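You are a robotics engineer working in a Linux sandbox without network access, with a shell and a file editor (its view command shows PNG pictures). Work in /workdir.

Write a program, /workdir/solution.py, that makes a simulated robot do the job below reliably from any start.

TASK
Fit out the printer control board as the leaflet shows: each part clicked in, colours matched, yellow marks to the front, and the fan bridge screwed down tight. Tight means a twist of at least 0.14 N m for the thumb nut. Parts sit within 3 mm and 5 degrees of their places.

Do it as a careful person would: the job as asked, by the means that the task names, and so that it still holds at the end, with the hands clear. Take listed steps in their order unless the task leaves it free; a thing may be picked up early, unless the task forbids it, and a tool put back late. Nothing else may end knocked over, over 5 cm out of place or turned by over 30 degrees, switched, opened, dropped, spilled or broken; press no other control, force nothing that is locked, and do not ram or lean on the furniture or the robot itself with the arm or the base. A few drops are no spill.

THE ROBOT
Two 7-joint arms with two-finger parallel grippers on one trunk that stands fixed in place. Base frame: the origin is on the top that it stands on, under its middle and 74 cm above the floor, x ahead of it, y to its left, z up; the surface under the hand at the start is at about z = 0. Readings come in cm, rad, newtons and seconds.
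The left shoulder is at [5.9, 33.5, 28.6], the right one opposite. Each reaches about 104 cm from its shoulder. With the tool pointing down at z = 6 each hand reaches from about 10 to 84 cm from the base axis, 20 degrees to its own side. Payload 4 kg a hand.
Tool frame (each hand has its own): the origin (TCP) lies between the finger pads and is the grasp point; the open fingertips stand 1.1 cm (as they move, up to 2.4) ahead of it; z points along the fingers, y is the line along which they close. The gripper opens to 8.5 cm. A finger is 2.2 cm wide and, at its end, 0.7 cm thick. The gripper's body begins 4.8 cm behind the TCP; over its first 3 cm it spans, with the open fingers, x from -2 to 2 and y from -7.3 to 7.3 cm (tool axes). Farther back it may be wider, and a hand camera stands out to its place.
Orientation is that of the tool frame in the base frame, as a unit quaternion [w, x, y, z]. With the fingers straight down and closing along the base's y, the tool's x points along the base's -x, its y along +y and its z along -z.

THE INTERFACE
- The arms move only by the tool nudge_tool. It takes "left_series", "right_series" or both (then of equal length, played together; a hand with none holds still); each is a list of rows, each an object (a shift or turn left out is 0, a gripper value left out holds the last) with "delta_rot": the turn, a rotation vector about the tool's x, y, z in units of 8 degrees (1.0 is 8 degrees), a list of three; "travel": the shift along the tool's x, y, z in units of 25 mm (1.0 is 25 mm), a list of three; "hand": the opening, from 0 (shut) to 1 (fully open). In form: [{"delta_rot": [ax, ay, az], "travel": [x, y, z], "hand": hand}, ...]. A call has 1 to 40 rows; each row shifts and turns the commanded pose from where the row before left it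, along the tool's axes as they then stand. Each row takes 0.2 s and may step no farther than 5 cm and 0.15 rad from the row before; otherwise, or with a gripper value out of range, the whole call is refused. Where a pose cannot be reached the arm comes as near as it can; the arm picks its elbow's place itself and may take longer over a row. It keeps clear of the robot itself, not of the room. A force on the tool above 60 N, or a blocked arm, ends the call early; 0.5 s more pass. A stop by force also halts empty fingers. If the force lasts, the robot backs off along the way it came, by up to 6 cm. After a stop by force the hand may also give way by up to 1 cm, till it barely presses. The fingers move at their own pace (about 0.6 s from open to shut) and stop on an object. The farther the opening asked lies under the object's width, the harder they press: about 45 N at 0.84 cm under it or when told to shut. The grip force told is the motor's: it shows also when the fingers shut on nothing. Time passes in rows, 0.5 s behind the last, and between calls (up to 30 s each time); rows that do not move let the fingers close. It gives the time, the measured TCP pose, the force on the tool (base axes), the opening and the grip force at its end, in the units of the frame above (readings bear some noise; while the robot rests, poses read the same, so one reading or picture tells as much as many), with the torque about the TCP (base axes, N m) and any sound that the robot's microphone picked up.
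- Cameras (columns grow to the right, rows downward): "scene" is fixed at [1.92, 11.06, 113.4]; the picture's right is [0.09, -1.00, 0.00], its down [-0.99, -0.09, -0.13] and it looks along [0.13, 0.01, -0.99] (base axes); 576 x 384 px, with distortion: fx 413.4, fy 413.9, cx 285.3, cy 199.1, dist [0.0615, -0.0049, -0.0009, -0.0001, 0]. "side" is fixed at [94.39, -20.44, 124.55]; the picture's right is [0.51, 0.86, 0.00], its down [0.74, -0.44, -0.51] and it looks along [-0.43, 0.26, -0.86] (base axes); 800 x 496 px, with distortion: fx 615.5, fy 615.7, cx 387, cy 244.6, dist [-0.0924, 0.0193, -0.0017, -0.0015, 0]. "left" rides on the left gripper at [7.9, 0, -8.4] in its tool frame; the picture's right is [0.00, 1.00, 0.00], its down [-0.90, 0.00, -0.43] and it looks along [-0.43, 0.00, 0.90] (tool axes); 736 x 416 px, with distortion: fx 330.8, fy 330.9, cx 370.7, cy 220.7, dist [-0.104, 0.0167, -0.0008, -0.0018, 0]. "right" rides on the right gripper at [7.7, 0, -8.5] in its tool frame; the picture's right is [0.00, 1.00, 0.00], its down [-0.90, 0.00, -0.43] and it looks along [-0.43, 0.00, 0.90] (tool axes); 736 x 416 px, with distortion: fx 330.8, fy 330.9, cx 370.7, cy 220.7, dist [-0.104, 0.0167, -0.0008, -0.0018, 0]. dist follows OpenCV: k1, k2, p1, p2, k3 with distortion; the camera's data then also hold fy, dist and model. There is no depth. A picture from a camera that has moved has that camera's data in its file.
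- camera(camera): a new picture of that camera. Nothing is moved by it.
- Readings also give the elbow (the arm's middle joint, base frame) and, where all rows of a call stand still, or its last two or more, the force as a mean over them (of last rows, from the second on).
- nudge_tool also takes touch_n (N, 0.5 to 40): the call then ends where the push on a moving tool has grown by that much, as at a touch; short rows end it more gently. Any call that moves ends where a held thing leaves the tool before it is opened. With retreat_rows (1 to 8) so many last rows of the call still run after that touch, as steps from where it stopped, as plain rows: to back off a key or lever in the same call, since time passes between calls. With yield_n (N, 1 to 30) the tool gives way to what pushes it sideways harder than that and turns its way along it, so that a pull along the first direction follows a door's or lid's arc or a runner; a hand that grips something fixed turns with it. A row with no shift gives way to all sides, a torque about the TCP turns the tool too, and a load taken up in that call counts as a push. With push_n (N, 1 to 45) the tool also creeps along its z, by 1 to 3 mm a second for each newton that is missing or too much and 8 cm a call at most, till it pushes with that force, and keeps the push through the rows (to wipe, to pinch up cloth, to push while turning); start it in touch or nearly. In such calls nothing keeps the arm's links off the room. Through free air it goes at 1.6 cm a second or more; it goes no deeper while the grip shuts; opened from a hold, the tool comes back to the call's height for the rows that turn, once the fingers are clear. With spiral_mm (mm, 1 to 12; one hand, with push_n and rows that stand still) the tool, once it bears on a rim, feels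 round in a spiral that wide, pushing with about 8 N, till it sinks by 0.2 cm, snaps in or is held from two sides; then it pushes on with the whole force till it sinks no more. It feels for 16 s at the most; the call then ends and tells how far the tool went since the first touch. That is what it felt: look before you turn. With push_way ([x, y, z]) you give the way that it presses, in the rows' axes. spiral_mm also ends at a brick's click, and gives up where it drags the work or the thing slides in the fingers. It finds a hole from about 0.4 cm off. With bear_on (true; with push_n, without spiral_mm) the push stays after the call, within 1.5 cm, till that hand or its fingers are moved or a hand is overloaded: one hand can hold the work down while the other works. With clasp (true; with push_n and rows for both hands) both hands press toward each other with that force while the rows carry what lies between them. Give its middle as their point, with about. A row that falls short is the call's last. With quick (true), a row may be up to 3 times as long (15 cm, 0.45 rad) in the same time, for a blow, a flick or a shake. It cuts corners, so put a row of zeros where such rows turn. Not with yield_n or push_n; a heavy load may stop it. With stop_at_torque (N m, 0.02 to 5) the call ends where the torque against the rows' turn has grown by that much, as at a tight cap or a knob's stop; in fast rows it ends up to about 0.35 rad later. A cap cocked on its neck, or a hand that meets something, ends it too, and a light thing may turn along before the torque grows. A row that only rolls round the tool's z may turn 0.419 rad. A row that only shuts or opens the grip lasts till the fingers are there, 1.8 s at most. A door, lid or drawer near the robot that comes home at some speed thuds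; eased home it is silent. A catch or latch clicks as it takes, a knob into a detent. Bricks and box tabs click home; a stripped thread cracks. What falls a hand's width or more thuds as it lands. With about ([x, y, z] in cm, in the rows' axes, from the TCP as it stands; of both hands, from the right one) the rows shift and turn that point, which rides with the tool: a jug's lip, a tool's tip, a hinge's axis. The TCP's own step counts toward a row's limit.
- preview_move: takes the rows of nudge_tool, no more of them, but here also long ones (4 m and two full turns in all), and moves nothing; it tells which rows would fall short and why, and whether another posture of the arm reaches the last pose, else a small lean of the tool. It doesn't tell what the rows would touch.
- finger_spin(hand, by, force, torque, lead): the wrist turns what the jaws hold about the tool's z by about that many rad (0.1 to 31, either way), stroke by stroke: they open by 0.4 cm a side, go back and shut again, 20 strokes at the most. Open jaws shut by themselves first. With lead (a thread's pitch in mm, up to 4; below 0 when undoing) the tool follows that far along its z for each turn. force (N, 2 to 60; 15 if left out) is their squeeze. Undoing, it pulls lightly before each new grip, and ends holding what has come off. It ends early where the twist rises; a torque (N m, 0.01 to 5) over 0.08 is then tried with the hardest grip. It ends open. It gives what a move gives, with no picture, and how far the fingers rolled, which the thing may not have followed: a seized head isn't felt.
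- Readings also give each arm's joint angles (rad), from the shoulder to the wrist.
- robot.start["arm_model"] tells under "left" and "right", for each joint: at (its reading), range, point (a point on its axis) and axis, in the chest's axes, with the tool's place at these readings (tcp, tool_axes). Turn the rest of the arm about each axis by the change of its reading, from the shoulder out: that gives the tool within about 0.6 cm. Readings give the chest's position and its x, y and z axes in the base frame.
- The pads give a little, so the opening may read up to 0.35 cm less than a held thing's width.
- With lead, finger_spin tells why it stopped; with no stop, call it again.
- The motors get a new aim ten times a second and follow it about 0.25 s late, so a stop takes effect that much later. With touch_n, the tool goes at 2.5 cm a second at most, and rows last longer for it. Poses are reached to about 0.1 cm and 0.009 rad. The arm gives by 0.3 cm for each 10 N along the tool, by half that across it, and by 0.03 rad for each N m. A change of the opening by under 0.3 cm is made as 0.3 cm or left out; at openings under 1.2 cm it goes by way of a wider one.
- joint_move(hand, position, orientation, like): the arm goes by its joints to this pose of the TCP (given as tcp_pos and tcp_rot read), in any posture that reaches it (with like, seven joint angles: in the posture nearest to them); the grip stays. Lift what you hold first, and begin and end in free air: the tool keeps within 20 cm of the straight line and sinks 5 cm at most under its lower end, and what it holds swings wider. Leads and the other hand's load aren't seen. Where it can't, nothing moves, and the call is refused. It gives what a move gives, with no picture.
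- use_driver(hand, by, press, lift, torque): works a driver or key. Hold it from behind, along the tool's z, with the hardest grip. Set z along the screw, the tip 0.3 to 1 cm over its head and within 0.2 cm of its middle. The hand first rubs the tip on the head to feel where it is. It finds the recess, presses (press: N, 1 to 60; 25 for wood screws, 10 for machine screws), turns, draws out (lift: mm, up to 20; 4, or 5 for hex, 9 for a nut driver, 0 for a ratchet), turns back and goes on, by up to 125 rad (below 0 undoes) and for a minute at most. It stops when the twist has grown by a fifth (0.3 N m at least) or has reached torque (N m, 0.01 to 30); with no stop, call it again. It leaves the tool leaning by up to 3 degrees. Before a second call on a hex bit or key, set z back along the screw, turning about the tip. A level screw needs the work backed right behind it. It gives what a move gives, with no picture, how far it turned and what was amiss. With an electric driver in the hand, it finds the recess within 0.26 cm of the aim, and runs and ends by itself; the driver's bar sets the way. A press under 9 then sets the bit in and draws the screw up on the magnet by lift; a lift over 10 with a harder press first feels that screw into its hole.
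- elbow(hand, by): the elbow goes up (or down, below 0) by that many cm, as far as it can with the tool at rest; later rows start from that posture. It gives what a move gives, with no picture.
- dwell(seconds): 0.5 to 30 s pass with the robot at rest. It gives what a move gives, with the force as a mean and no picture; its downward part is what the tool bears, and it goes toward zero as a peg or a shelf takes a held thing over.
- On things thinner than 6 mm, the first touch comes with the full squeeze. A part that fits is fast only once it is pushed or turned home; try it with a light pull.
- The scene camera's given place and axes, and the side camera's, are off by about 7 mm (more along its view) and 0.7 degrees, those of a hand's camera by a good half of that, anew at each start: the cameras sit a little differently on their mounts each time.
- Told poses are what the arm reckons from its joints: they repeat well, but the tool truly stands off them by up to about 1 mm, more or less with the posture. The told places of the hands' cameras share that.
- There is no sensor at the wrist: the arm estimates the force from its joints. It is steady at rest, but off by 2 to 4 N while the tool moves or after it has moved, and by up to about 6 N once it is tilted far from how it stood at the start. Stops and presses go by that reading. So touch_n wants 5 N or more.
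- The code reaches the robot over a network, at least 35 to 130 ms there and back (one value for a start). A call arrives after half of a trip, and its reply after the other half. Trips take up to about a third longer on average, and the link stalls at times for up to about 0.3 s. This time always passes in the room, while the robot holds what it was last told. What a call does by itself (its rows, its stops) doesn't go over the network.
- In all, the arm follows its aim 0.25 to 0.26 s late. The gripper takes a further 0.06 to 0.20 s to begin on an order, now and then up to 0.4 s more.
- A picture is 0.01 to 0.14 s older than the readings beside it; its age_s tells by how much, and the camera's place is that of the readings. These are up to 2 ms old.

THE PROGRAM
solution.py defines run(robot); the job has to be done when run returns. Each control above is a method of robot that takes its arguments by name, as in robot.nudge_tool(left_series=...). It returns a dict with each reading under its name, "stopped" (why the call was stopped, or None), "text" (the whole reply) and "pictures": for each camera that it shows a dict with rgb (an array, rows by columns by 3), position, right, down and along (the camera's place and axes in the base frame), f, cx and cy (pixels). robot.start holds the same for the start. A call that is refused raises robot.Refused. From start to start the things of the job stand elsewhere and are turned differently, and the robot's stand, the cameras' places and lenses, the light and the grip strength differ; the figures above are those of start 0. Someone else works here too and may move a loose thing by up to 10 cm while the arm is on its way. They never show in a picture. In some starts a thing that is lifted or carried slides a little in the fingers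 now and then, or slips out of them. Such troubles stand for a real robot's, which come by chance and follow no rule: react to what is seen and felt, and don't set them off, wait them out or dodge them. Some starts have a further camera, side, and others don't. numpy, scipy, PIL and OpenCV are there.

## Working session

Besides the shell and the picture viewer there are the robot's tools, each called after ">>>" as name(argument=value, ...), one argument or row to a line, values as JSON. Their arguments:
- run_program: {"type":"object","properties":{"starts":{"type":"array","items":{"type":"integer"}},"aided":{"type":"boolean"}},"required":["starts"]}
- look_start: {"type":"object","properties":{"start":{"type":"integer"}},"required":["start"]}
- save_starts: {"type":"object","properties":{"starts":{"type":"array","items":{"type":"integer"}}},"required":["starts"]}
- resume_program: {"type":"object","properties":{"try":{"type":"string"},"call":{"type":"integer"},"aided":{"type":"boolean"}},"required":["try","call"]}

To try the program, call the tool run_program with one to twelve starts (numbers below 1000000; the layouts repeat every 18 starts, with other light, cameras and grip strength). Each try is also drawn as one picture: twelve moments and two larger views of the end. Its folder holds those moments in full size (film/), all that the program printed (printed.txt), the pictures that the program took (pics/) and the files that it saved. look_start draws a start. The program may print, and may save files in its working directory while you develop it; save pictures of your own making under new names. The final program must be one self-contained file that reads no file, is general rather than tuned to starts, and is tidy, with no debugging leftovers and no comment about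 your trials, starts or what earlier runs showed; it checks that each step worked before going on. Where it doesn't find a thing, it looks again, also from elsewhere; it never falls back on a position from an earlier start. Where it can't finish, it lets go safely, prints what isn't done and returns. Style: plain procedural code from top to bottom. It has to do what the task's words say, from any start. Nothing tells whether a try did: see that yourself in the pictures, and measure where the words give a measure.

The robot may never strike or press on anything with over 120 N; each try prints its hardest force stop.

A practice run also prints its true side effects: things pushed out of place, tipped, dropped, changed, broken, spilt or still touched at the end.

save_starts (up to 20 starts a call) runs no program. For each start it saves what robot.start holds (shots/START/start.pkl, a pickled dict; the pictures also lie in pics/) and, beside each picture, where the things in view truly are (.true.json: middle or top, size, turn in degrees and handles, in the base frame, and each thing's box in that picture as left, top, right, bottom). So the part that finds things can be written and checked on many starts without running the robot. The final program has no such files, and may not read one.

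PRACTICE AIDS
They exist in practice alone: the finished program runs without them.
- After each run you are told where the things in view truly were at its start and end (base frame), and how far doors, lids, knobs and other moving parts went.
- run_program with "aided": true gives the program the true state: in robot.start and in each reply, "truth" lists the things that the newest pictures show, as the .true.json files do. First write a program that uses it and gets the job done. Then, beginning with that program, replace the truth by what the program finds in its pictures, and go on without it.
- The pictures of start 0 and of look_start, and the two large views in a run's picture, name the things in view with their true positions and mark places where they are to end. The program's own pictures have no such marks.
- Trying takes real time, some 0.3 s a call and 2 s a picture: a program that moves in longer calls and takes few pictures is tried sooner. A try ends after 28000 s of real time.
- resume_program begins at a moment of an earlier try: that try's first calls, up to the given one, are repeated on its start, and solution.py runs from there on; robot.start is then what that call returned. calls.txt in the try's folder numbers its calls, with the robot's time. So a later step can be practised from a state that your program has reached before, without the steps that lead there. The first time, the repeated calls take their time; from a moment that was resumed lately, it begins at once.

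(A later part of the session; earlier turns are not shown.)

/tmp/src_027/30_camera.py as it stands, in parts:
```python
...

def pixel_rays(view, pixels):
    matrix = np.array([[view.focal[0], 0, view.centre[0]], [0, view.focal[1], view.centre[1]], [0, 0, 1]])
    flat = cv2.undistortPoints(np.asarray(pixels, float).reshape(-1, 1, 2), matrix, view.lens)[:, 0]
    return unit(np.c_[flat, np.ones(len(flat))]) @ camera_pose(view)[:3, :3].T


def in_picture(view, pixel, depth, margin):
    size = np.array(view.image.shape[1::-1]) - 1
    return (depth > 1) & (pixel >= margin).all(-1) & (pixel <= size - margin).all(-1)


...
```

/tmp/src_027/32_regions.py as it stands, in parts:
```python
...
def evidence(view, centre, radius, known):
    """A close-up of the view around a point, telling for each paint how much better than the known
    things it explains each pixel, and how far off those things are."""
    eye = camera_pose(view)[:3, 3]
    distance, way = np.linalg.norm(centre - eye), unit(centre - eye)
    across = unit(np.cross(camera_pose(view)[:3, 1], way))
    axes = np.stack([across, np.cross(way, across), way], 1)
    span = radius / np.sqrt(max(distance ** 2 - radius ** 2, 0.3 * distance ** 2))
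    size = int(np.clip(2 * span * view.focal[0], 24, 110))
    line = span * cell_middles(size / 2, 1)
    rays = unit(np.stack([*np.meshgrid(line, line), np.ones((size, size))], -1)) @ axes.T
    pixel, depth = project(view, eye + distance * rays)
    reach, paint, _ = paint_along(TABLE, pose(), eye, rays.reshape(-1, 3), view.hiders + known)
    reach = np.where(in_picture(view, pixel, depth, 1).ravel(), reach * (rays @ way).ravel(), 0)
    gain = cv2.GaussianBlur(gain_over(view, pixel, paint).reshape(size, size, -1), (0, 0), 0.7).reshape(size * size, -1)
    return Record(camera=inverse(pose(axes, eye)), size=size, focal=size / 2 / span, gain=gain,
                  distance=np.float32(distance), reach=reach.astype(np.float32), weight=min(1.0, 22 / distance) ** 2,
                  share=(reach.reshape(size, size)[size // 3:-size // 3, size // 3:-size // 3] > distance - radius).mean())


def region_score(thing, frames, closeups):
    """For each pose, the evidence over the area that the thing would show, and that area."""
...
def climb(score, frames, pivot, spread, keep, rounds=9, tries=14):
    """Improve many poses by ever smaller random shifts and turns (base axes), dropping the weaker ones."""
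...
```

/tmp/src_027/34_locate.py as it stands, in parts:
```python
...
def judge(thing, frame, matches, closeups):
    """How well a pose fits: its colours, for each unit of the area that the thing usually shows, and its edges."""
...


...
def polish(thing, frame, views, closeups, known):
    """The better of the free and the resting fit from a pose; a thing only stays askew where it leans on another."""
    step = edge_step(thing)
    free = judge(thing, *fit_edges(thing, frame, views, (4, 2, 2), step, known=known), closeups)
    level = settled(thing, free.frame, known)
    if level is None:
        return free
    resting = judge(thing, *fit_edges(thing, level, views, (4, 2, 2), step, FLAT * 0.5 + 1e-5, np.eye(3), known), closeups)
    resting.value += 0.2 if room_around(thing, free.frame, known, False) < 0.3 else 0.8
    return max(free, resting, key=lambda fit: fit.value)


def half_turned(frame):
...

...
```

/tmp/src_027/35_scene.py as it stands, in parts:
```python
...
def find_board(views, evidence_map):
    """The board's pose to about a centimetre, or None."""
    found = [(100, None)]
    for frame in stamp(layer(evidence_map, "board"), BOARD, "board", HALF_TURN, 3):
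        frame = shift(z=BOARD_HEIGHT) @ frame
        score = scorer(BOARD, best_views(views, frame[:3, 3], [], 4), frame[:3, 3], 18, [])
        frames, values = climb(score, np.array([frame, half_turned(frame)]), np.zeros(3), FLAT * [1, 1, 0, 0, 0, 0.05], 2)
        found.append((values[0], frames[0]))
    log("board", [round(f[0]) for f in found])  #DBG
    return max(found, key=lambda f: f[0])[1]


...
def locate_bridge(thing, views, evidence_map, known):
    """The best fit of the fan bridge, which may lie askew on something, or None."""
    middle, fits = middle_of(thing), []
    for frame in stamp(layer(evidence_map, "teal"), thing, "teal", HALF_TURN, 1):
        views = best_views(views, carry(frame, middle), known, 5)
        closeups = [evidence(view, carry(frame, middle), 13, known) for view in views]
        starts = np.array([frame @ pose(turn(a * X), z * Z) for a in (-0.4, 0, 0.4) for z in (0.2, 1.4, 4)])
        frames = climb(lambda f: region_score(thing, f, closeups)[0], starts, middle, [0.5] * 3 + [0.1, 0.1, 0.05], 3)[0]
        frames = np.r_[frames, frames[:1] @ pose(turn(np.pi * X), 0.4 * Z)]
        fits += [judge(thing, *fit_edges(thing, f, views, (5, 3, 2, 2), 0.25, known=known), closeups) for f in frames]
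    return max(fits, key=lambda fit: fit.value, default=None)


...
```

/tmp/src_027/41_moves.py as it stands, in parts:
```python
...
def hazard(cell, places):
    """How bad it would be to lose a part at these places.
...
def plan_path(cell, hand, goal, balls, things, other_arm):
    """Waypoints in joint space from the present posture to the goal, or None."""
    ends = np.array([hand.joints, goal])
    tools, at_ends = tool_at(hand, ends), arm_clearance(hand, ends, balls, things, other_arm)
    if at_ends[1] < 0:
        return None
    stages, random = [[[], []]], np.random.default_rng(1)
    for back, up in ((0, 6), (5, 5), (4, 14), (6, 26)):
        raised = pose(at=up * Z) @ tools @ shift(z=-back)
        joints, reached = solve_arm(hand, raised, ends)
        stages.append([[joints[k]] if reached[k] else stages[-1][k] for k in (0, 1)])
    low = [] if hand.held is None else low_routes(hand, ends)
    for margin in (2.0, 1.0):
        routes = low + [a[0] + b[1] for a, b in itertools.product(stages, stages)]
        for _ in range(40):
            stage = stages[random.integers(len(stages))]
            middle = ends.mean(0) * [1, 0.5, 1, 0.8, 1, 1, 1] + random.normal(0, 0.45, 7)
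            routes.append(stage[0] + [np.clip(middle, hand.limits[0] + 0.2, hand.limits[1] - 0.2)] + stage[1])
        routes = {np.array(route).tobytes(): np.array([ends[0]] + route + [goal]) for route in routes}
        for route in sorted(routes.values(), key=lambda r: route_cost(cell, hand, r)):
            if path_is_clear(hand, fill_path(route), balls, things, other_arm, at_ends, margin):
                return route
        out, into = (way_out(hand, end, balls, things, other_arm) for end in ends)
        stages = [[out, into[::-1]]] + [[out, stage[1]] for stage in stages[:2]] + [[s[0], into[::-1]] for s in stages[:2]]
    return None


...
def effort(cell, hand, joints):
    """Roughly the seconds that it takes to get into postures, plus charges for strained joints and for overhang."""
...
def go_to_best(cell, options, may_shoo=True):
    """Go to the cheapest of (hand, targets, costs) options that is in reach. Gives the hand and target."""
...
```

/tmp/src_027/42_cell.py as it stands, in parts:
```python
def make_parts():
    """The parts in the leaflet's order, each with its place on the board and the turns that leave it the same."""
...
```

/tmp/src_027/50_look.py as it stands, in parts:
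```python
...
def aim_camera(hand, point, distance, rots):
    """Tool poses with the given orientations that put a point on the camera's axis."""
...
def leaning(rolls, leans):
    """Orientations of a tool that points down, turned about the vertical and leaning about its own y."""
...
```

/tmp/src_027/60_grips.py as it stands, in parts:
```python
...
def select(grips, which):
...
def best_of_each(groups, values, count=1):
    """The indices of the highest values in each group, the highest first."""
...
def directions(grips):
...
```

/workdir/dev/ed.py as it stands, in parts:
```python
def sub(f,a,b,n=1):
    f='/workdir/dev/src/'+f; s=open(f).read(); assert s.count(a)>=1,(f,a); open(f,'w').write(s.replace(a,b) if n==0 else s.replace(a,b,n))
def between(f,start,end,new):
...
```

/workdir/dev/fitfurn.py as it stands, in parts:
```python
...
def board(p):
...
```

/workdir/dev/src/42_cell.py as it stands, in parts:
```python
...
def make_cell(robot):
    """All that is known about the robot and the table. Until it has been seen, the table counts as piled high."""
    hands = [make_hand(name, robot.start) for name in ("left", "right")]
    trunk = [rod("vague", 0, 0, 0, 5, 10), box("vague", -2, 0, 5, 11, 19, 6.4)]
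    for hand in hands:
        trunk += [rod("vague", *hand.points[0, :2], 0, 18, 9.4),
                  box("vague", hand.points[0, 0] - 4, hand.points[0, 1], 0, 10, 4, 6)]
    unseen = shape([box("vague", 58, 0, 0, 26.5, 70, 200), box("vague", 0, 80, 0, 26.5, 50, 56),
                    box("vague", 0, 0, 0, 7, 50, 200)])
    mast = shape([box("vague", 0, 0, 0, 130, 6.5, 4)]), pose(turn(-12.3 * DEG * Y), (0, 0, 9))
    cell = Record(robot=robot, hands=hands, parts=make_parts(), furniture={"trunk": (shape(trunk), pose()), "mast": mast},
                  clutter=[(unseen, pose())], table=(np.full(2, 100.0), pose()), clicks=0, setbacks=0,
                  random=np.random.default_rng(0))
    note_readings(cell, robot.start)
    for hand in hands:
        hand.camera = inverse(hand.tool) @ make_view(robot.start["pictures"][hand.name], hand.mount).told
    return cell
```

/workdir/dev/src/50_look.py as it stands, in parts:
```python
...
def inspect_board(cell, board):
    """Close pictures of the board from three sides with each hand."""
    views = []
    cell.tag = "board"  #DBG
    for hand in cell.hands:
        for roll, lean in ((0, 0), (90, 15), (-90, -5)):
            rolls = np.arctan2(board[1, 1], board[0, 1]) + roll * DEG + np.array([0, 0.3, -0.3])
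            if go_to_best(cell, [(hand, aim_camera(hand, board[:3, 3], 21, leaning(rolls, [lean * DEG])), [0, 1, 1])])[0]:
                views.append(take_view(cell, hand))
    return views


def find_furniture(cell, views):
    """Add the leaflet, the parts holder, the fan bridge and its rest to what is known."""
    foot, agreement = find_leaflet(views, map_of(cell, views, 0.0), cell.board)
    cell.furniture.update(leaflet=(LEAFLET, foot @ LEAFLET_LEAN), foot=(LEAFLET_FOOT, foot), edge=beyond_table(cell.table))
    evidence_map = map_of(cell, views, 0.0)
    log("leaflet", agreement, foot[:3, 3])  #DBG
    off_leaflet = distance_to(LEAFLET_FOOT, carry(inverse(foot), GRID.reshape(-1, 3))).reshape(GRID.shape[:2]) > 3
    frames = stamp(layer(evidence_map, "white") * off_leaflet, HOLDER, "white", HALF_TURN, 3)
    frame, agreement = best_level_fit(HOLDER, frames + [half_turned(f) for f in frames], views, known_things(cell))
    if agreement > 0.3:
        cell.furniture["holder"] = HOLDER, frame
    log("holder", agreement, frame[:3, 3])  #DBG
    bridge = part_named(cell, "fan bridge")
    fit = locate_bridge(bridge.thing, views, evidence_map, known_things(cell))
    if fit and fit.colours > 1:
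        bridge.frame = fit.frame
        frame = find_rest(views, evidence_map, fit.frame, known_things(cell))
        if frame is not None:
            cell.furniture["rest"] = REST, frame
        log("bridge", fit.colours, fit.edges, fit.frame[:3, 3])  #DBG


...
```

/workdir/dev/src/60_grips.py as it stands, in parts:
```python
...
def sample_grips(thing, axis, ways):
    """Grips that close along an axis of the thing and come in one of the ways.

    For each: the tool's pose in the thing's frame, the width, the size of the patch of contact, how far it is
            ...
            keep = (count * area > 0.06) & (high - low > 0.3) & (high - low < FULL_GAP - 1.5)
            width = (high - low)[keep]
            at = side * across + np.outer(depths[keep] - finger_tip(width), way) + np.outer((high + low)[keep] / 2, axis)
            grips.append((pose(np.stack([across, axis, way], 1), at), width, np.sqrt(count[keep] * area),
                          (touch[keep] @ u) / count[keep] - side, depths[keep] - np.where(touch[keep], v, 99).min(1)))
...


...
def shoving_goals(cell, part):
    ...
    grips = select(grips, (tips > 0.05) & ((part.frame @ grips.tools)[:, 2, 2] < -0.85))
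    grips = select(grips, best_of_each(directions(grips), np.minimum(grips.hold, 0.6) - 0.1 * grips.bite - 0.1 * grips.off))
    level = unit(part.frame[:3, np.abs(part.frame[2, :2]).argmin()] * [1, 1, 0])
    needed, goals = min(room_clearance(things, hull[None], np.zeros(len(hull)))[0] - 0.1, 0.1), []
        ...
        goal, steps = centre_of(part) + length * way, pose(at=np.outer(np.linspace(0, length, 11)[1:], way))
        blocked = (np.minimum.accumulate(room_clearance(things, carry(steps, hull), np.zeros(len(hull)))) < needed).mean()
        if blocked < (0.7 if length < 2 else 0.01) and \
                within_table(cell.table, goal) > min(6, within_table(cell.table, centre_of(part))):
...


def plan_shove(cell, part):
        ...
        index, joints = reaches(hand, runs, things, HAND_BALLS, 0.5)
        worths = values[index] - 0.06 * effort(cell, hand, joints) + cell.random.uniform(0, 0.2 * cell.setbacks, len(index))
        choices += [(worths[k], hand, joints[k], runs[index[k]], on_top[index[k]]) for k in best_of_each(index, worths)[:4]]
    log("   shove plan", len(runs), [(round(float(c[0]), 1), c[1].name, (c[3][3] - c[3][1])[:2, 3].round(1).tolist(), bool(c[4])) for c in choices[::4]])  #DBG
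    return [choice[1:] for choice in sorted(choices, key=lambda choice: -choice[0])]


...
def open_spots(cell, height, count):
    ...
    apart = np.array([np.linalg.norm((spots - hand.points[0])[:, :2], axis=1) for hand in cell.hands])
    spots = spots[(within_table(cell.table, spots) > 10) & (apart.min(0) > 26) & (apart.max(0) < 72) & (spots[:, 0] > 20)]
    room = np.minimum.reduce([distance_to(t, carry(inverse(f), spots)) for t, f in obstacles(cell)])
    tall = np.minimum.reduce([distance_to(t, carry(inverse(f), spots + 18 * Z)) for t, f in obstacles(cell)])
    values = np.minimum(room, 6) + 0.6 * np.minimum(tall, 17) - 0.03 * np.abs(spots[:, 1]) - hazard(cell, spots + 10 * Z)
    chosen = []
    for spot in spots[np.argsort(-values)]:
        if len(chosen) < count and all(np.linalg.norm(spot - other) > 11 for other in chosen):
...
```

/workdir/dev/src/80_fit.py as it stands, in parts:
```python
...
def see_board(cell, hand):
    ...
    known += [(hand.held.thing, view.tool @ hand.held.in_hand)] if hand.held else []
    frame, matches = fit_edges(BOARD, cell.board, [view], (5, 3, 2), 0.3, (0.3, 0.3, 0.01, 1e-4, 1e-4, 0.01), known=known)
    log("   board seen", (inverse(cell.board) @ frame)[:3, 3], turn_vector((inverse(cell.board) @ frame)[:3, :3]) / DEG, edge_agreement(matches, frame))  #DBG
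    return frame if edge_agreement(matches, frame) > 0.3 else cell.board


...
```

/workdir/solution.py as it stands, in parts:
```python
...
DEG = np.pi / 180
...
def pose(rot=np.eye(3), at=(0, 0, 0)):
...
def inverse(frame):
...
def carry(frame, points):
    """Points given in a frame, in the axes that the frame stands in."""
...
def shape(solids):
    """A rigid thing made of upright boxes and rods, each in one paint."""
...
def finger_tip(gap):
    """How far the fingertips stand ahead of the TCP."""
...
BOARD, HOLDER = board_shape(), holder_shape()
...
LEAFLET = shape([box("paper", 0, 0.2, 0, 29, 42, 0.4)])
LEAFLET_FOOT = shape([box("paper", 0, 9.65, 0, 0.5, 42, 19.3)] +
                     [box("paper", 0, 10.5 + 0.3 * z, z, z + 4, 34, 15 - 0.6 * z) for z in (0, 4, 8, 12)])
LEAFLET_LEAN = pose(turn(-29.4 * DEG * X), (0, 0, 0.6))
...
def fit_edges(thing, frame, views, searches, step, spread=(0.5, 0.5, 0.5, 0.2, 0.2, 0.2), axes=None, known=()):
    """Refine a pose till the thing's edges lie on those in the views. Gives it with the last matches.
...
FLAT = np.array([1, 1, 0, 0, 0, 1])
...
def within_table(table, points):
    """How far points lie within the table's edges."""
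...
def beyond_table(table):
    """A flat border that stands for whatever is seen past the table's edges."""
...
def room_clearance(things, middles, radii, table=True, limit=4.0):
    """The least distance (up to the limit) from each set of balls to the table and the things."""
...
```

```bash
cd /workdir/dev; grep -l pixel_rays *.py | head; cat > /tmp/tidy.py <<'E'
import sys; sys.path.insert(0,'/workdir/dev')
from ed import sub
sub('src/32_regions.py','''    return Record(camera=inverse(pose(axes, eye)), size=size, focal=size / 2 / span, gain=gain,
                  distance=np.float32(distance), reach=reach.astype(np.float32), weight=min(1.0, 22 / distance) ** 2,
                  share=(reach.reshape(size, size)[size // 3:-size // 3, size // 3:-size // 3] > distance - radius).mean())
''','''    unhidden = reach.reshape(size, size)[size // 3:-size // 3, size // 3:-size // 3] > distance - radius
    return Record(camera=inverse(pose(axes, eye)), size=size, focal=size / 2 / span, gain=gain, share=unhidden.mean(),
                  distance=np.float32(distance), reach=reach.astype(np.float32), weight=min(1.0, 22 / distance) ** 2)
''')
sub('src/34_locate.py','''    resting = judge(thing, *fit_edges(thing, level, views, (4, 2, 2), step, FLAT * 0.5 + 1e-5, np.eye(3), known), closeups)
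''','''    level, matches = fit_edges(thing, level, views, (4, 2, 2), step, FLAT * 0.5 + 1e-5, np.eye(3), known)
    resting = judge(thing, level, matches, closeups)
''')
sub('src/35_scene.py','''        frames, values = climb(score, np.array([frame, half_turned(frame)]), np.zeros(3), FLAT * [1, 1, 0, 0, 0, 0.05], 2)
''','''        both_ways = np.array([frame, half_turned(frame)])
        frames, values = climb(score, both_ways, np.zeros(3), FLAT * [1, 1, 0, 0, 0, 0.05], 2)
''')
sub('src/35_scene.py','''        frames = climb(lambda f: region_score(thing, f, closeups)[0], starts, middle, [0.5] * 3 + [0.1, 0.1, 0.05], 3)[0]
''','''        spread = [0.5, 0.5, 0.5, 0.1, 0.1, 0.05]
        frames = climb(lambda f: region_score(thing, f, closeups)[0], starts, middle, spread, 3)[0]
''')
sub('src/41_moves.py','''        stages = [[out, into[::-1]]] + [[out, stage[1]] for stage in stages[:2]] + [[s[0], into[::-1]] for s in stages[:2]]
''','''        stages = [[out, into[::-1]]] + [[out, s[1]] for s in stages[:2]] + [[s[0], into[::-1]] for s in stages[:2]]
''')
sub('src/42_cell.py','''    cell = Record(robot=robot, hands=hands, parts=make_parts(), furniture={"trunk": (shape(trunk), pose()), "mast": mast},
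                  clutter=[(unseen, pose())], table=(np.full(2, 100.0), pose()), clicks=0, setbacks=0,
                  random=np.random.default_rng(0))
''','''    cell = Record(robot=robot, hands=hands, parts=make_parts(), table=(np.full(2, 100.0), pose()),
                  furniture={"trunk": (shape(trunk), pose()), "mast": mast}, clutter=[(unseen, pose())],
                  clicks=0, setbacks=0, random=np.random.default_rng(0))
''')
sub('src/50_look.py','''            if go_to_best(cell, [(hand, aim_camera(hand, board[:3, 3], 21, leaning(rolls, [lean * DEG])), [0, 1, 1])])[0]:
''','''            targets = aim_camera(hand, board[:3, 3], 21, leaning(rolls, [lean * DEG]))
            if go_to_best(cell, [(hand, targets, [0, 1, 1])])[0]:
''')
sub('src/50_look.py','''    cell.furniture.update(leaflet=(LEAFLET, foot @ LEAFLET_LEAN), foot=(LEAFLET_FOOT, foot), edge=beyond_table(cell.table))
''','''    cell.furniture.update(leaflet=(LEAFLET, foot @ LEAFLET_LEAN), foot=(LEAFLET_FOOT, foot),
                          edge=beyond_table(cell.table))
''')
sub('src/60_grips.py','''            width = (high - low)[keep]
            at = side * across + np.outer(depths[keep] - finger_tip(width), way) + np.outer((high + low)[keep] / 2, axis)
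''','''            width, middle = (high - low)[keep], (high + low)[keep] / 2
            at = side * across + np.outer(depths[keep] - finger_tip(width), way) + np.outer(middle, axis)
''')
sub('src/60_grips.py','''    grips = select(grips, best_of_each(directions(grips), np.minimum(grips.hold, 0.6) - 0.1 * grips.bite - 0.1 * grips.off))
''','''    values = np.minimum(grips.hold, 0.6) - 0.1 * grips.bite - 0.1 * grips.off
    grips = select(grips, best_of_each(directions(grips), values))
''')
sub('src/60_grips.py','''        blocked = (np.minimum.accumulate(room_clearance(things, carry(steps, hull), np.zeros(len(hull)))) < needed).mean()
''','''        room = room_clearance(things, carry(steps, hull), np.zeros(len(hull)))
        blocked = (np.minimum.accumulate(room) < needed).mean()
''')
sub('src/60_grips.py','''        worths = values[index] - 0.06 * effort(cell, hand, joints) + cell.random.uniform(0, 0.2 * cell.setbacks, len(index))
        choices += [(worths[k], hand, joints[k], runs[index[k]], on_top[index[k]]) for k in best_of_each(index, worths)[:4]]
''','''        worths = values[index] - 0.06 * effort(cell, hand, joints)
        worths += cell.random.uniform(0, 0.2 * cell.setbacks, len(index))
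        choices += [(worths[k], hand, joints[k], runs[index[k]], on_top[index[k]])
                    for k in best_of_each(index, worths)[:4]]
''')
sub('src/60_grips.py','''    spots = spots[(within_table(cell.table, spots) > 10) & (apart.min(0) > 26) & (apart.max(0) < 72) & (spots[:, 0] > 20)]
''','''    in_reach = (apart.min(0) > 26) & (apart.max(0) < 72) & (spots[:, 0] > 20)
    spots = spots[in_reach & (within_table(cell.table, spots) > 10)]
''')
sub('src/60_grips.py','''    values = np.minimum(room, 6) + 0.6 * np.minimum(tall, 17) - 0.03 * np.abs(spots[:, 1]) - hazard(cell, spots + 10 * Z)
''','''    values = np.minimum(room, 6) + 0.6 * np.minimum(tall, 17) - 0.03 * np.abs(spots[:, 1])
    values -= hazard(cell, spots + 10 * Z)
''')
sub('src/80_fit.py','''    frame, matches = fit_edges(BOARD, cell.board, [view], (5, 3, 2), 0.3, (0.3, 0.3, 0.01, 1e-4, 1e-4, 0.01), known=known)
''','''    spread = (0.3, 0.3, 0.01, 1e-4, 1e-4, 0.01)
    frame, matches = fit_edges(BOARD, cell.board, [view], (5, 3, 2), 0.3, spread, known=known)
''')
s=open('src/30_camera.py').read()
a=s.index('def pixel_rays'); b=s.index('def in_picture')
open('src/05_dbg.py','a').write(s[a:b].rstrip()+'\n')
open('src/30_camera.py','w').write(s[:a]+s[b:])
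E
cat ed.py; python3 /tmp/tidy.py; python3 build.py final; awk 'length>120' ../solution.py | wc -l; grep -n "log(\|dump(\|DBG\|cell.tag" ../solution.py
```

```text
colours.py
def sub(f,a,b,n=1):
    f='/workdir/dev/src/'+f; s=open(f).read(); assert s.count(a)>=1,(f,a); open(f,'w').write(s.replace(a,b) if n==0 else s.replace(a,b,n))
def between(f,start,end,new):
    f='/workdir/dev/src/'+f; s=open(f).read(); i=s.index(start); j=s.index(end,i+1) if end else len(s); open(f,'w').write(s[:i]+new+s[j:])
2590 lines
16
171:    red, green, blue = np.moveaxis(np.log(colours + 0.06), -1, 0)
330:    tint = np.log((image[::3, ::3].reshape(-1, 3) + 0.5) * usual / PAINT_COLOURS[WOOD])
610:    return np.clip(np.log(0.95 * odds + 0.05 * odds[:, VAGUE:VAGUE + 1]) - np.log(expected)[:, None], -3, 3)
633:        light = np.log(sample(view.image, pixel).sum(2) + 20)
878:        odds = np.log(odds + 0.1 * odds[:, VAGUE, None])Traceback (most recent call last):
  File "/tmp/tidy.py", line 3, in <module>
    sub('src/32_regions.py','''    return Record(camera=inverse(pose(axes, eye)), size=size, focal=size / 2 / span, gain=gain,
    ~~~^^^^^^^^^^^^^^^^^^^^^^^^^^^^^^^^^^^^^^^^^^^^^^^^^^^^^^^^^^^^^^^^^^^^^^^^^^^^^^^^^^^^^^^^^^^^^^^^^^^^^^^^^^^^^^^^^^^^^^^
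                      distance=np.float32(distance), reach=reach.astype(np.float32), weight=min(1.0, 22 / distance) ** 2,
                      ^^^^^^^^^^^^^^^^^^^^^^^^^^^^^^^^^^^^^^^^^^^^^^^^^^^^^^^^^^^^^^^^^^^^^^^^^^^^^^^^^^^^^^^^^^^^^^^^^^^
    ...<3 lines>...
                      distance=np.float32(distance), reach=reach.astype(np.float32), weight=min(1.0, 22 / distance) ** 2)
                      ^^^^^^^^^^^^^^^^^^^^^^^^^^^^^^^^^^^^^^^^^^^^^^^^^^^^^^^^^^^^^^^^^^^^^^^^^^^^^^^^^^^^^^^^^^^^^^^^^^^
    ''')
    ^^^^
  File "/workdir/dev/ed.py", line 2, in sub
    f='/workdir/dev/src/'+f; s=open(f).read(); assert s.count(a)>=1,(f,a); open(f,'w').write(s.replace(a,b) if n==0 else s.replace(a,b,n))
                               ~~~~^^^
FileNotFoundError: [Errno 2] No such file or directory: '/workdir/dev/src/src/32_regions.py'
```

```bash
cd /workdir/dev; sed -i "s#sub('src/#sub('#" /tmp/tidy.py; python3 /tmp/tidy.py; python3 build.py final; awk 'length>120' ../solution.py | wc -l; python3 build.py t_full.py; rm -rf /tmp/src_028; cp -r src /tmp/src_028
```

```text
2596 lines
0
2698 lines
```

>>> run_program(
  starts=[155,156,157,158,159,160,161,162,163],
)

```text
start 155: the program ran to its end; ended at 1631 s after 793 calls; force stops 0; side effects: none; picture: runs/028_start155/film.png
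truly, at the start (base frame, cm): orange spacer middle [36.4, -21.9, 1.7], turned 24.0 degrees; orange spacer middle [38.0, -40.3, 1.7], turned -15.0 degrees; fan bridge middle [43.5, -34.5, 2.1], turned -93.0 degrees; purple stepper driver middle [33.9, 10.5, 0.7], turned -71.0 degrees; red stepper driver middle [23.1, 17.8, 0.7], turned -74.0 degrees; blue stepper driver middle [29.1, 24.5, 0.7], turned 164.0 degrees; white stepper driver middle [45.0, 6.1, 0.7], turned 159.0 degrees; processor module middle [20.3, -1.7, 0.7], turned 15.0 degrees; black relay middle [46.8, -1.2, 0.8], turned 14.0 degrees; red fuse middle [44.3, -18.6, 0.2], turned 87.0 degrees; blue fuse middle [32.3, -39.8, 0.8], turned 38.0 degrees; green terminal block middle [33.3, -53.6, 0.7], turned -130.0 degrees; orange terminal block middle [23.1, -9.2, 0.7], turned 6.0 degrees; thumb nut middle [51.4, -32.5, 0.7], turned -118.0 degrees; thumb nut middle [21.3, -20.7, 0.7], turned -10.0 degrees; leaflet middle [60.7, -5.3, 13.3], turned -87.0 degrees
truly, at the end (base frame, cm): orange spacer middle [39.1, 3.2, 3.3], turned 69.0 degrees; orange spacer middle [39.1, -15.2, 3.3], turned 29.0 degrees; fan bridge middle [39.1, -6.1, 5.7], turned -90.0 degrees; purple stepper driver middle [39.1, -0.3, 3.0], turned -90.0 degrees; red stepper driver middle [39.1, -4.1, 3.0], turned -90.0 degrees; blue stepper driver middle [39.1, -7.9, 3.0], turned -90.0 degrees; white stepper driver middle [39.1, -11.7, 3.0], turned -90.0 degrees; processor module middle [33.2, -4.6, 2.4], turned -90.0 degrees; black relay middle [34.5, -9.0, 2.9], turned -90.0 degrees; red fuse middle [34.5, 1.2, 2.7], turned 89.0 degrees; blue fuse middle [30.9, 1.2, 2.7], turned 90.0 degrees; green terminal block middle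 [30.5, -9.4, 2.9], turned -90.0 degrees; orange terminal block middle [30.5, -13.8, 2.9], turned -90.0 degrees; thumb nut middle [39.1, -15.2, 6.0], turned -92.0 degrees; thumb nut middle [39.1, 3.2, 6.0], turned -3.0 degrees; leaflet middle [60.7, -5.3, 13.3], turned -87.0 degrees
undone []

start 156: the program ran to its end; ended at 1799 s after 911 calls; force stops 0; side effects: none; picture: runs/028_start156/film.png
truly, at the start (base frame, cm): orange spacer middle [15.3, 8.2, 1.7], turned -108.0 degrees; orange spacer middle [15.2, -17.4, 1.7], turned 44.0 degrees; fan bridge middle [40.7, -19.5, 1.6], turned 162.0 degrees; purple stepper driver middle [46.0, 47.9, 0.7], turned -98.0 degrees; red stepper driver middle [20.8, 49.5, 0.7], turned 152.0 degrees; blue stepper driver middle [24.0, 41.5, 0.7], turned -146.0 degrees; white stepper driver middle [11.3, 18.0, 0.7], turned -97.0 degrees; processor module middle [13.1, 26.4, 0.7], turned 20.0 degrees; black relay middle [34.2, 35.2, 0.8], turned 159.0 degrees; red fuse middle [41.8, 10.3, 0.2], turned 78.0 degrees; blue fuse middle [20.3, 31.2, 0.2], turned -81.0 degrees; green terminal block middle [26.9, -3.9, 1.3], turned 49.0 degrees; orange terminal block middle [31.3, 6.7, 1.3], turned 117.0 degrees; thumb nut middle [41.4, 5.1, 0.7], turned -171.0 degrees; thumb nut middle [55.2, -7.4, 0.7], turned 141.0 degrees; bridge rest middle [37.3, -9.0, 0.7], turned -92.0 degrees
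truly, at the end (base frame, cm): orange spacer middle [34.1, 28.2, 3.3], turned -23.0 degrees; orange spacer middle [34.1, 9.8, 3.3], turned 88.0 degrees; fan bridge middle [34.1, 18.9, 5.7], turned -90.0 degrees; purple stepper driver middle [34.1, 24.7, 3.0], turned -90.0 degrees; red stepper driver middle [34.1, 20.9, 3.0], turned -90.0 degrees; blue stepper driver middle [34.1, 17.1, 3.0], turned -90.0 degrees; white stepper driver middle [34.1, 13.3, 3.0], turned -90.0 degrees; processor module middle [28.2, 20.4, 2.4], turned -90.0 degrees; black relay middle [29.5, 16.0, 2.9], turned -90.0 degrees; red fuse middle [29.5, 26.2, 2.7], turned 89.0 degrees; blue fuse middle [25.9, 26.3, 2.7], turned 89.0 degrees; green terminal block middle [25.5, 15.6, 2.9], turned -90.0 degrees; orange terminal block middle [25.5, 11.2, 2.9], turned -90.0 degrees; thumb nut middle [34.1, 9.8, 6.0], turned 169.0 degrees; thumb nut middle [34.1, 28.2, 6.0], turned 167.0 degrees; leaflet middle [57.0, 22.6, 13.3], turned -91.0 degrees
undone []

start 157: the program ran to its end; ended at 2358 s after 1308 calls; force stops 0; side effects: none; picture: runs/028_start157/film.png
truly, at the start (base frame, cm): orange spacer middle [12.9, -15.6, 2.3], turned 7.0 degrees; orange spacer middle [1.9, -11.7, 1.7], turned -143.0 degrees; fan bridge middle [34.5, 6.6, 1.5], turned 77.0 degrees; purple stepper driver middle [15.3, 41.1, 0.7], turned 119.0 degrees; red stepper driver middle [10.6, 11.2, 0.7], turned -160.0 degrees; blue stepper driver middle [7.9, 41.4, 0.7], turned 165.0 degrees; white stepper driver middle [29.6, 49.8, 0.7], turned -130.0 degrees; processor module middle [23.9, 40.5, 0.7], turned -29.0 degrees; black relay middle [14.0, 27.6, 0.8], turned 78.0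 degrees; red fuse middle [28.6, -25.7, 0.2], turned 55.0 degrees; blue fuse middle [17.7, 20.6, 0.8], turned -91.0 degrees; green terminal block middle [42.5, -5.7, 0.7], turned 174.0 degrees; orange terminal block middle [26.0, 3.8, 0.8], turned 152.0 degrees; thumb nut middle [30.7, -20.0, 0.7], turned -103.0 degrees; thumb nut middle [3.1, -15.6, 0.7], turned 171.0 degrees; leaflet middle [50.6, 28.9, 13.3], turned -92.0 degrees
truly, at the end (base frame, cm): orange spacer middle [29.1, 9.8, 3.3], turned 50.0 degrees; orange spacer middle [29.1, 28.2, 3.3], turned 127.0 degrees; fan bridge middle [29.0, 19.1, 5.7], turned 90.0 degrees; red stepper driver middle [29.1, 20.9, 3.0], turned -90.0 degrees; blue stepper driver middle [29.1, 17.1, 3.0], turned -90.0 degrees; white stepper driver middle [29.1, 13.3, 3.0], turned -90.0 degrees; processor module middle [23.2, 20.4, 2.4], turned -90.0 degrees; black relay middle [24.5, 16.0, 2.9], turned -90.0 degrees; red fuse middle [24.5, 26.2, 2.7], turned 90.0 degrees; blue fuse middle [17.7, 20.6, 0.8], turned -91.0 degrees; green terminal block middle [20.5, 15.6, 2.9], turned -90.0 degrees; orange terminal block middle [20.5, 11.2, 2.9], turned -90.0 degrees; thumb nut middle [29.1, 28.2, 6.0], turned -168.0 degrees; thumb nut middle [29.1, 9.8, 6.0], turned -170.0 degrees; bridge rest middle [33.3, -9.0, 0.7], turned -90.0 degrees; leaflet middle [51.0, 29.1, 13.3], turned -91.0 degrees
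undone ['blue fuse']

start 158: the program ran to its end; ended at 7769 s after 4491 calls; force stops 0; side effects: none; picture: runs/028_start158/film.png
truly, at the start (base frame, cm): orange spacer middle [8.6, 20.2, 1.7], turned 6.0 degrees; orange spacer middle [-2.4, -18.6, 1.7], turned -42.0 degrees; fan bridge middle [20.7, -12.2, 2.1], turned -135.0 degrees; purple stepper driver middle [59.6, 29.2, 0.7], turned -125.0 degrees; red stepper driver middle [50.7, 21.1, 0.7], turned -40.0 degrees; blue stepper driver middle [51.2, 56.2, 0.7], turned 61.0 degrees; white stepper driver middle [43.9, 47.0, 0.7], turned 46.0 degrees; processor module middle [52.7, 32.2, 0.7], turned 52.0 degrees; black relay middle [34.8, 29.9, 0.8], turned 1.0 degrees; red fuse middle [19.6, -2.3, 0.8], turned 16.0 degrees; blue fuse middle [33.4, -22.7, 0.2], turned -10.0 degrees; green terminal block middle [10.5, 2.8, 1.0], turned 133.0 degrees; orange terminal block middle [25.9, -25.2, 0.7], turned -106.0 degrees; thumb nut middle [-1.0, -9.8, 0.7], turned 125.0 degrees; thumb nut middle [14.1, 7.0, 1.0], turned 35.0 degrees; leaflet middle [53.1, -3.4, 13.3], turned -142.0 degrees
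truly, at the end (base frame, cm): orange spacer middle [24.6, -2.9, 0.9], turned 46.0 degrees; orange spacer middle [-2.4, -18.6, 1.7], turned -42.0 degrees; fan bridge middle [20.6, -12.4, 2.1], turned -138.0 degrees; purple stepper driver middle [32.1, -29.0, 1.2], turned -135.0 degrees; red stepper driver middle [50.7, 21.1, 0.7], turned -40.0 degrees; blue stepper driver middle [32.4, 34.2, 0.7], turned 46.0 degrees; white stepper driver middle [29.4, -17.3, 0.7], turned -47.0 degrees; processor module middle [37.9, 1.2, 0.7], turned 45.0 degrees; black relay middle [37.8, 31.1, 0.8], turned 0.0 degrees; red fuse middle [27.1, -3.3, 0.2], turned 72.0 degrees; blue fuse middle [44.5, 7.0, 0.2], turned 90.0 degrees; green terminal block middle [32.1, 27.8, 0.7], turned 45.0 degrees; orange terminal block middle [25.9, 11.1, 2.9], turned -135.0 degrees; thumb nut middle [-1.0, -9.8, 0.7], turned 125.0 degrees; thumb nut middle [14.1, 7.0, 1.0], turned 35.0 degrees; bridge rest middle [20.7, -12.2, 0.7], turned -135.0 degrees
undone ['purple stepper driver', 'red stepper driver', 'blue stepper driver', 'white stepper driver', 'relay', 'processor module', 'red fuse', 'blue fuse', 'green terminal block', 'left spacer', 'right spacer', 'fan bridge', 'left thumb nut', 'right thumb nut']

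start 159: the program ran to its end; ended at 1696 s after 845 calls; force stops 0; side effects: none; picture: runs/028_start159/film.png
truly, at the start (base frame, cm): orange spacer middle [17.6, -35.4, 1.7], turned 10.0 degrees; orange spacer middle [40.0, -30.6, 1.7], turned -178.0 degrees; fan bridge middle [59.1, -29.7, 1.0], turned -166.0 degrees; purple stepper driver middle [15.5, 23.9, 0.7], turned -42.0 degrees; red stepper driver middle [45.3, 10.4, 0.7], turned 23.0 degrees; blue stepper driver middle [21.5, 26.0, 0.7], turned -13.0 degrees; white stepper driver middle [37.0, 34.8, 0.7], turned -109.0 degrees; processor module middle [40.5, 26.3, 0.7], turned 75.0 degrees; black relay middle [15.8, 6.7, 0.8], turned 170.0 degrees; red fuse middle [39.8, -41.1, 0.2], turned -125.0 degrees; blue fuse middle [25.1, -10.5, 0.2], turned -49.0 degrees; green terminal block middle [31.6, -30.6, 1.3], turned -45.0 degrees; orange terminal block middle [32.5, -50.8, 0.7], turned -92.0 degrees; thumb nut middle [40.0, -22.8, 0.7], turned -3.0 degrees; thumb nut middle [41.3, -55.4, 0.7], turned -37.0 degrees; leaflet middle [59.3, 1.2, 13.3], turned -92.0 degrees
truly, at the end (base frame, cm): orange spacer middle [39.1, 3.2, 3.3], turned 11.0 degrees; orange spacer middle [39.1, -15.2, 3.3], turned -178.0 degrees; fan bridge middle [39.2, -6.1, 5.7], turned -90.0 degrees; purple stepper driver middle [39.1, -0.3, 3.0], turned -90.0 degrees; red stepper driver middle [39.1, -4.1, 3.0], turned -90.0 degrees; blue stepper driver middle [39.1, -7.9, 3.0], turned -90.0 degrees; white stepper driver middle [39.1, -11.7, 3.0], turned -90.0 degrees; processor module middle [33.2, -4.6, 2.4], turned -90.0 degrees; black relay middle [34.5, -9.0, 2.9], turned -90.0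 degrees; red fuse middle [34.5, 1.2, 2.7], turned -90.0 degrees; blue fuse middle [30.9, 1.2, 2.7], turned 90.0 degrees; green terminal block middle [30.5, -9.4, 2.9], turned -90.0 degrees; orange terminal block middle [30.5, -13.8, 2.9], turned -90.0 degrees; thumb nut middle [39.1, 3.2, 6.0], turned 16.0 degrees; thumb nut middle [39.1, -15.2, 6.0], turned 42.0 degrees; white parts holder middle [29.9, -30.8, 0.9], turned -88.0 degrees
undone []

start 160: the program ran to its end; ended at 1709 s after 866 calls; force stops 0; side effects: none; picture: runs/028_start160/film.png
truly, at the start (base frame, cm): orange spacer middle [41.2, 19.3, 1.7], turned 33.0 degrees; orange spacer middle [24.6, -4.7, 2.3], turned 93.0 degrees; fan bridge middle [49.3, -9.1, 2.1], turned -62.0 degrees; purple stepper driver middle [32.2, 52.3, 0.7], turned -52.0 degrees; red stepper driver middle [30.0, 36.2, 0.7], turned 12.0 degrees; blue stepper driver middle [18.6, 35.0, 0.7], turned -38.0 degrees; white stepper driver middle [16.5, 16.4, 0.7], turned -145.0 degrees; processor module middle [14.4, 25.5, 0.7], turned 4.0 degrees; black relay middle [15.2, 44.5, 0.8], turned -154.0 degrees; red fuse middle [38.8, 7.9, 0.2], turned 74.0 degrees; blue fuse middle [10.2, 12.1, 0.2], turned 143.0 degrees; green terminal block middle [20.0, -13.3, 0.7], turned -3.0 degrees; orange terminal block middle [27.3, -8.9, 1.3], turned -88.0 degrees; thumb nut middle [28.4, -18.2, 1.3], turned 91.0 degrees; thumb nut middle [25.8, 3.6, 0.7], turned -140.0 degrees; bridge rest middle [48.4, -5.4, 0.7], turned -68.0 degrees
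truly, at the end (base frame, cm): orange spacer middle [34.1, 28.2, 3.3], turned 32.0 degrees; orange spacer middle [34.1, 9.8, 3.3], turned 94.0 degrees; fan bridge middle [34.1, 18.9, 5.7], turned -90.0 degrees; purple stepper driver middle [34.1, 24.7, 3.0], turned -90.0 degrees; red stepper driver middle [34.1, 20.9, 3.0], turned -90.0 degrees; blue stepper driver middle [34.1, 17.1, 3.0], turned -90.0 degrees; white stepper driver middle [34.1, 13.3, 3.0], turned -90.0 degrees; processor module middle [28.2, 20.4, 2.4], turned -90.0 degrees; black relay middle [29.5, 16.0, 2.9], turned -90.0 degrees; red fuse middle [29.5, 26.2, 2.7], turned -90.0 degrees; blue fuse middle [25.9, 26.2, 2.7], turned 90.0 degrees; green terminal block middle [25.5, 15.6, 2.9], turned -90.0 degrees; orange terminal block middle [25.5, 11.2, 2.9], turned -90.0 degrees; thumb nut middle [34.1, 28.2, 6.0], turned 117.0 degrees; thumb nut middle [34.1, 9.8, 6.0], turned -121.0 degrees; bridge rest middle [48.4, -5.4, 0.7], turned -68.0 degrees
undone []

start 161: the program ran to its end; ended at 1910 s after 893 calls; force stops 0; side effects: none; picture: runs/028_start161/film.png
truly, at the start (base frame, cm): orange spacer middle [36.5, 22.5, 1.7], turned -9.0 degrees; orange spacer middle [39.4, -3.0, 1.7], turned 25.0 degrees; fan bridge middle [37.7, -11.2, 1.1], turned -175.0 degrees; purple stepper driver middle [41.0, 41.8, 0.7], turned -101.0 degrees; red stepper driver middle [5.4, 19.1, 0.7], turned 72.0 degrees; blue stepper driver middle [31.9, 51.9, 0.7], turned 122.0 degrees; white stepper driver middle [12.4, 64.3, 0.7], turned -80.0 degrees; processor module middle [22.8, 37.9, 0.7], turned 64.0 degrees; black relay middle [14.8, 26.9, 0.8], turned -107.0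 degrees; red fuse middle [9.8, -1.6, 0.2], turned -108.0 degrees; blue fuse middle [14.9, -11.3, 0.2], turned 61.0 degrees; green terminal block middle [10.3, 15.0, 0.7], turned 108.0 degrees; orange terminal block middle [10.9, -8.9, 0.7], turned -86.0 degrees; thumb nut middle [14.8, 11.1, 0.7], turned -83.0 degrees; thumb nut middle [38.0, -19.7, 0.7], turned 53.0 degrees; leaflet middle [52.1, 16.6, 13.3], turned -89.0 degrees
truly, at the end (base frame, cm): orange spacer middle [29.1, 9.8, 3.3], turned -56.0 degrees; orange spacer middle [29.1, 28.2, 3.3], turned 69.0 degrees; fan bridge middle [29.1, 19.0, 5.7], turned -90.0 degrees; purple stepper driver middle [29.1, 24.7, 3.0], turned -90.0 degrees; red stepper driver middle [29.1, 20.9, 3.0], turned -90.0 degrees; blue stepper driver middle [29.1, 17.1, 3.0], turned -90.0 degrees; white stepper driver middle [29.1, 13.3, 3.0], turned -90.0 degrees; processor module middle [23.1, 20.4, 2.4], turned -90.0 degrees; black relay middle [24.5, 16.0, 2.9], turned -90.0 degrees; red fuse middle [24.5, 26.3, 2.7], turned 90.0 degrees; blue fuse middle [20.9, 26.2, 2.7], turned -90.0 degrees; green terminal block middle [20.5, 15.6, 2.9], turned -90.0 degrees; orange terminal block middle [20.5, 11.2, 2.9], turned -90.0 degrees; thumb nut middle [29.1, 9.8, 6.0], turned -110.0 degrees; thumb nut middle [29.1, 28.2, 6.0], turned -108.0 degrees; leaflet middle [52.1, 16.6, 13.3], turned -89.0 degrees
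undone []

start 162: the program ran to its end; ended at 1616 s after 762 calls; force stops 0; side effects: none; picture: runs/028_start162/film.png
truly, at the start (base frame, cm): orange spacer middle [9.9, -9.0, 1.7], turned -46.0 degrees; orange spacer middle [35.5, -29.7, 1.7], turned -54.0 degrees; fan bridge middle [51.7, -19.7, 1.0], turned -174.0 degrees; purple stepper driver middle [28.7, 39.9, 0.7], turned -85.0 degrees; red stepper driver middle [22.5, 31.4, 0.7], turned 31.0 degrees; blue stepper driver middle [23.6, 53.4, 0.7], turned 174.0 degrees; white stepper driver middle [42.2, 58.7, 0.7], turned 171.0 degrees; processor module middle [43.0, 34.4, 0.7], turned 71.0 degrees; black relay middle [19.3, 37.4, 0.8], turned 89.0 degrees; red fuse middle [41.2, -5.7, 0.2], turned -112.0 degrees; blue fuse middle [24.1, 10.4, 0.2], turned -107.0 degrees; green terminal block middle [20.1, -7.3, 0.7], turned -75.0 degrees; orange terminal block middle [21.4, 4.9, 0.7], turned 142.0 degrees; thumb nut middle [28.1, -19.1, 1.3], turned -165.0 degrees; thumb nut middle [12.1, -16.1, 0.7], turned 65.0 degrees; leaflet middle [58.5, 14.9, 13.3], turned -89.0 degrees
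truly, at the end (base frame, cm): orange spacer middle [39.1, 4.8, 3.3], turned -91.0 degrees; fan bridge middle [39.0, 14.1, 5.7], turned -90.0 degrees; purple stepper driver middle [39.1, 19.7, 3.0], turned -90.0 degrees; red stepper driver middle [39.1, 15.9, 3.0], turned -90.0 degrees; white stepper driver middle [39.1, 8.3, 3.0], turned -90.0 degrees; processor module middle [33.2, 15.4, 2.4], turned -90.0 degrees; black relay middle [34.5, 11.0, 2.9], turned -90.0 degrees; red fuse middle [34.5, 21.2, 2.7], turned -90.0 degrees; blue fuse middle [30.9, 21.2, 2.7], turned 89.0 degrees; green terminal block middle [30.5, 10.6, 2.9], turned -90.0 degrees; orange terminal block middle [30.5, 6.2, 2.9], turned -90.0 degrees; thumb nut middle [39.1, 23.2, 6.0], turned 179.0 degrees; thumb nut middle [39.1, 4.8, 6.0], turned -72.0 degrees; leaflet middle [58.5, 14.9, 13.3], turned -89.0 degrees; bridge rest middle [44.3, -18.4, 0.7], turned -74.0 degrees; white parts holder middle [32.4, -12.6, 0.9], turned -87.0 degrees
undone []

start 163: the program ran to its end; ended at 2737 s after 1725 calls; force stops 0; side effects: none; picture: runs/028_start163/film.png
truly, at the start (base frame, cm): orange spacer middle [44.8, -7.9, 1.7], turned -157.0 degrees; orange spacer middle [9.1, 6.8, 1.7], turned 77.0 degrees; fan bridge middle [34.6, -12.0, 2.1], turned -72.0 degrees; purple stepper driver middle [17.3, 33.9, 0.7], turned 122.0 degrees; red stepper driver middle [18.8, 50.7, 0.7], turned -106.0 degrees; blue stepper driver middle [9.3, 26.3, 0.7], turned 9.0 degrees; white stepper driver middle [25.2, 43.2, 0.7], turned 51.0 degrees; processor module middle [18.2, 39.4, 0.7], turned 166.0 degrees; black relay middle [10.9, 43.8, 0.8], turned -69.0 degrees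; red fuse middle [7.9, 19.7, 0.2], turned -27.0 degrees; blue fuse middle [32.7, 1.5, 0.2], turned 127.0 degrees; green terminal block middle [1.7, -10.8, 0.7], turned -144.0 degrees; orange terminal block middle [11.4, -16.0, 0.7], turned -21.0 degrees; thumb nut middle [15.5, 24.8, 0.7], turned -176.0 degrees; thumb nut middle [37.8, 13.5, 0.7], turned -145.0 degrees; leaflet middle [51.9, 24.4, 13.3], turned -88.0 degrees
truly, at the end (base frame, cm): orange spacer middle [29.1, 28.2, 3.3], turned -22.0 degrees; orange spacer middle [29.1, 9.8, 3.3], turned 116.0 degrees; fan bridge middle [41.9, -11.1, 0.7], turned -89.0 degrees; purple stepper driver middle [29.1, 24.7, 3.0], turned -90.0 degrees; red stepper driver middle [29.1, 20.9, 3.0], turned -90.0 degrees; blue stepper driver middle [29.1, 17.1, 3.0], turned -90.0 degrees; white stepper driver middle [29.1, 13.3, 3.0], turned -90.0 degrees; processor module middle [23.2, 20.4, 2.4], turned -90.0 degrees; black relay middle [24.5, 16.0, 2.9], turned -90.0 degrees; red fuse middle [24.5, 26.3, 2.8], turned 87.0 degrees; blue fuse middle [20.9, 26.2, 2.7], turned 90.0 degrees; green terminal block middle [20.5, 15.6, 2.9], turned -90.0 degrees; orange terminal block middle [20.5, 11.2, 2.9], turned -90.0 degrees; thumb nut middle [15.5, 24.8, 0.7], turned -176.0 degrees; thumb nut middle [37.8, 13.5, 0.7], turned -145.0 degrees; bridge rest middle [34.6, -12.0, 0.7], turned -72.0 degrees
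undone ['fan bridge', 'left thumb nut', 'right thumb nut']
```

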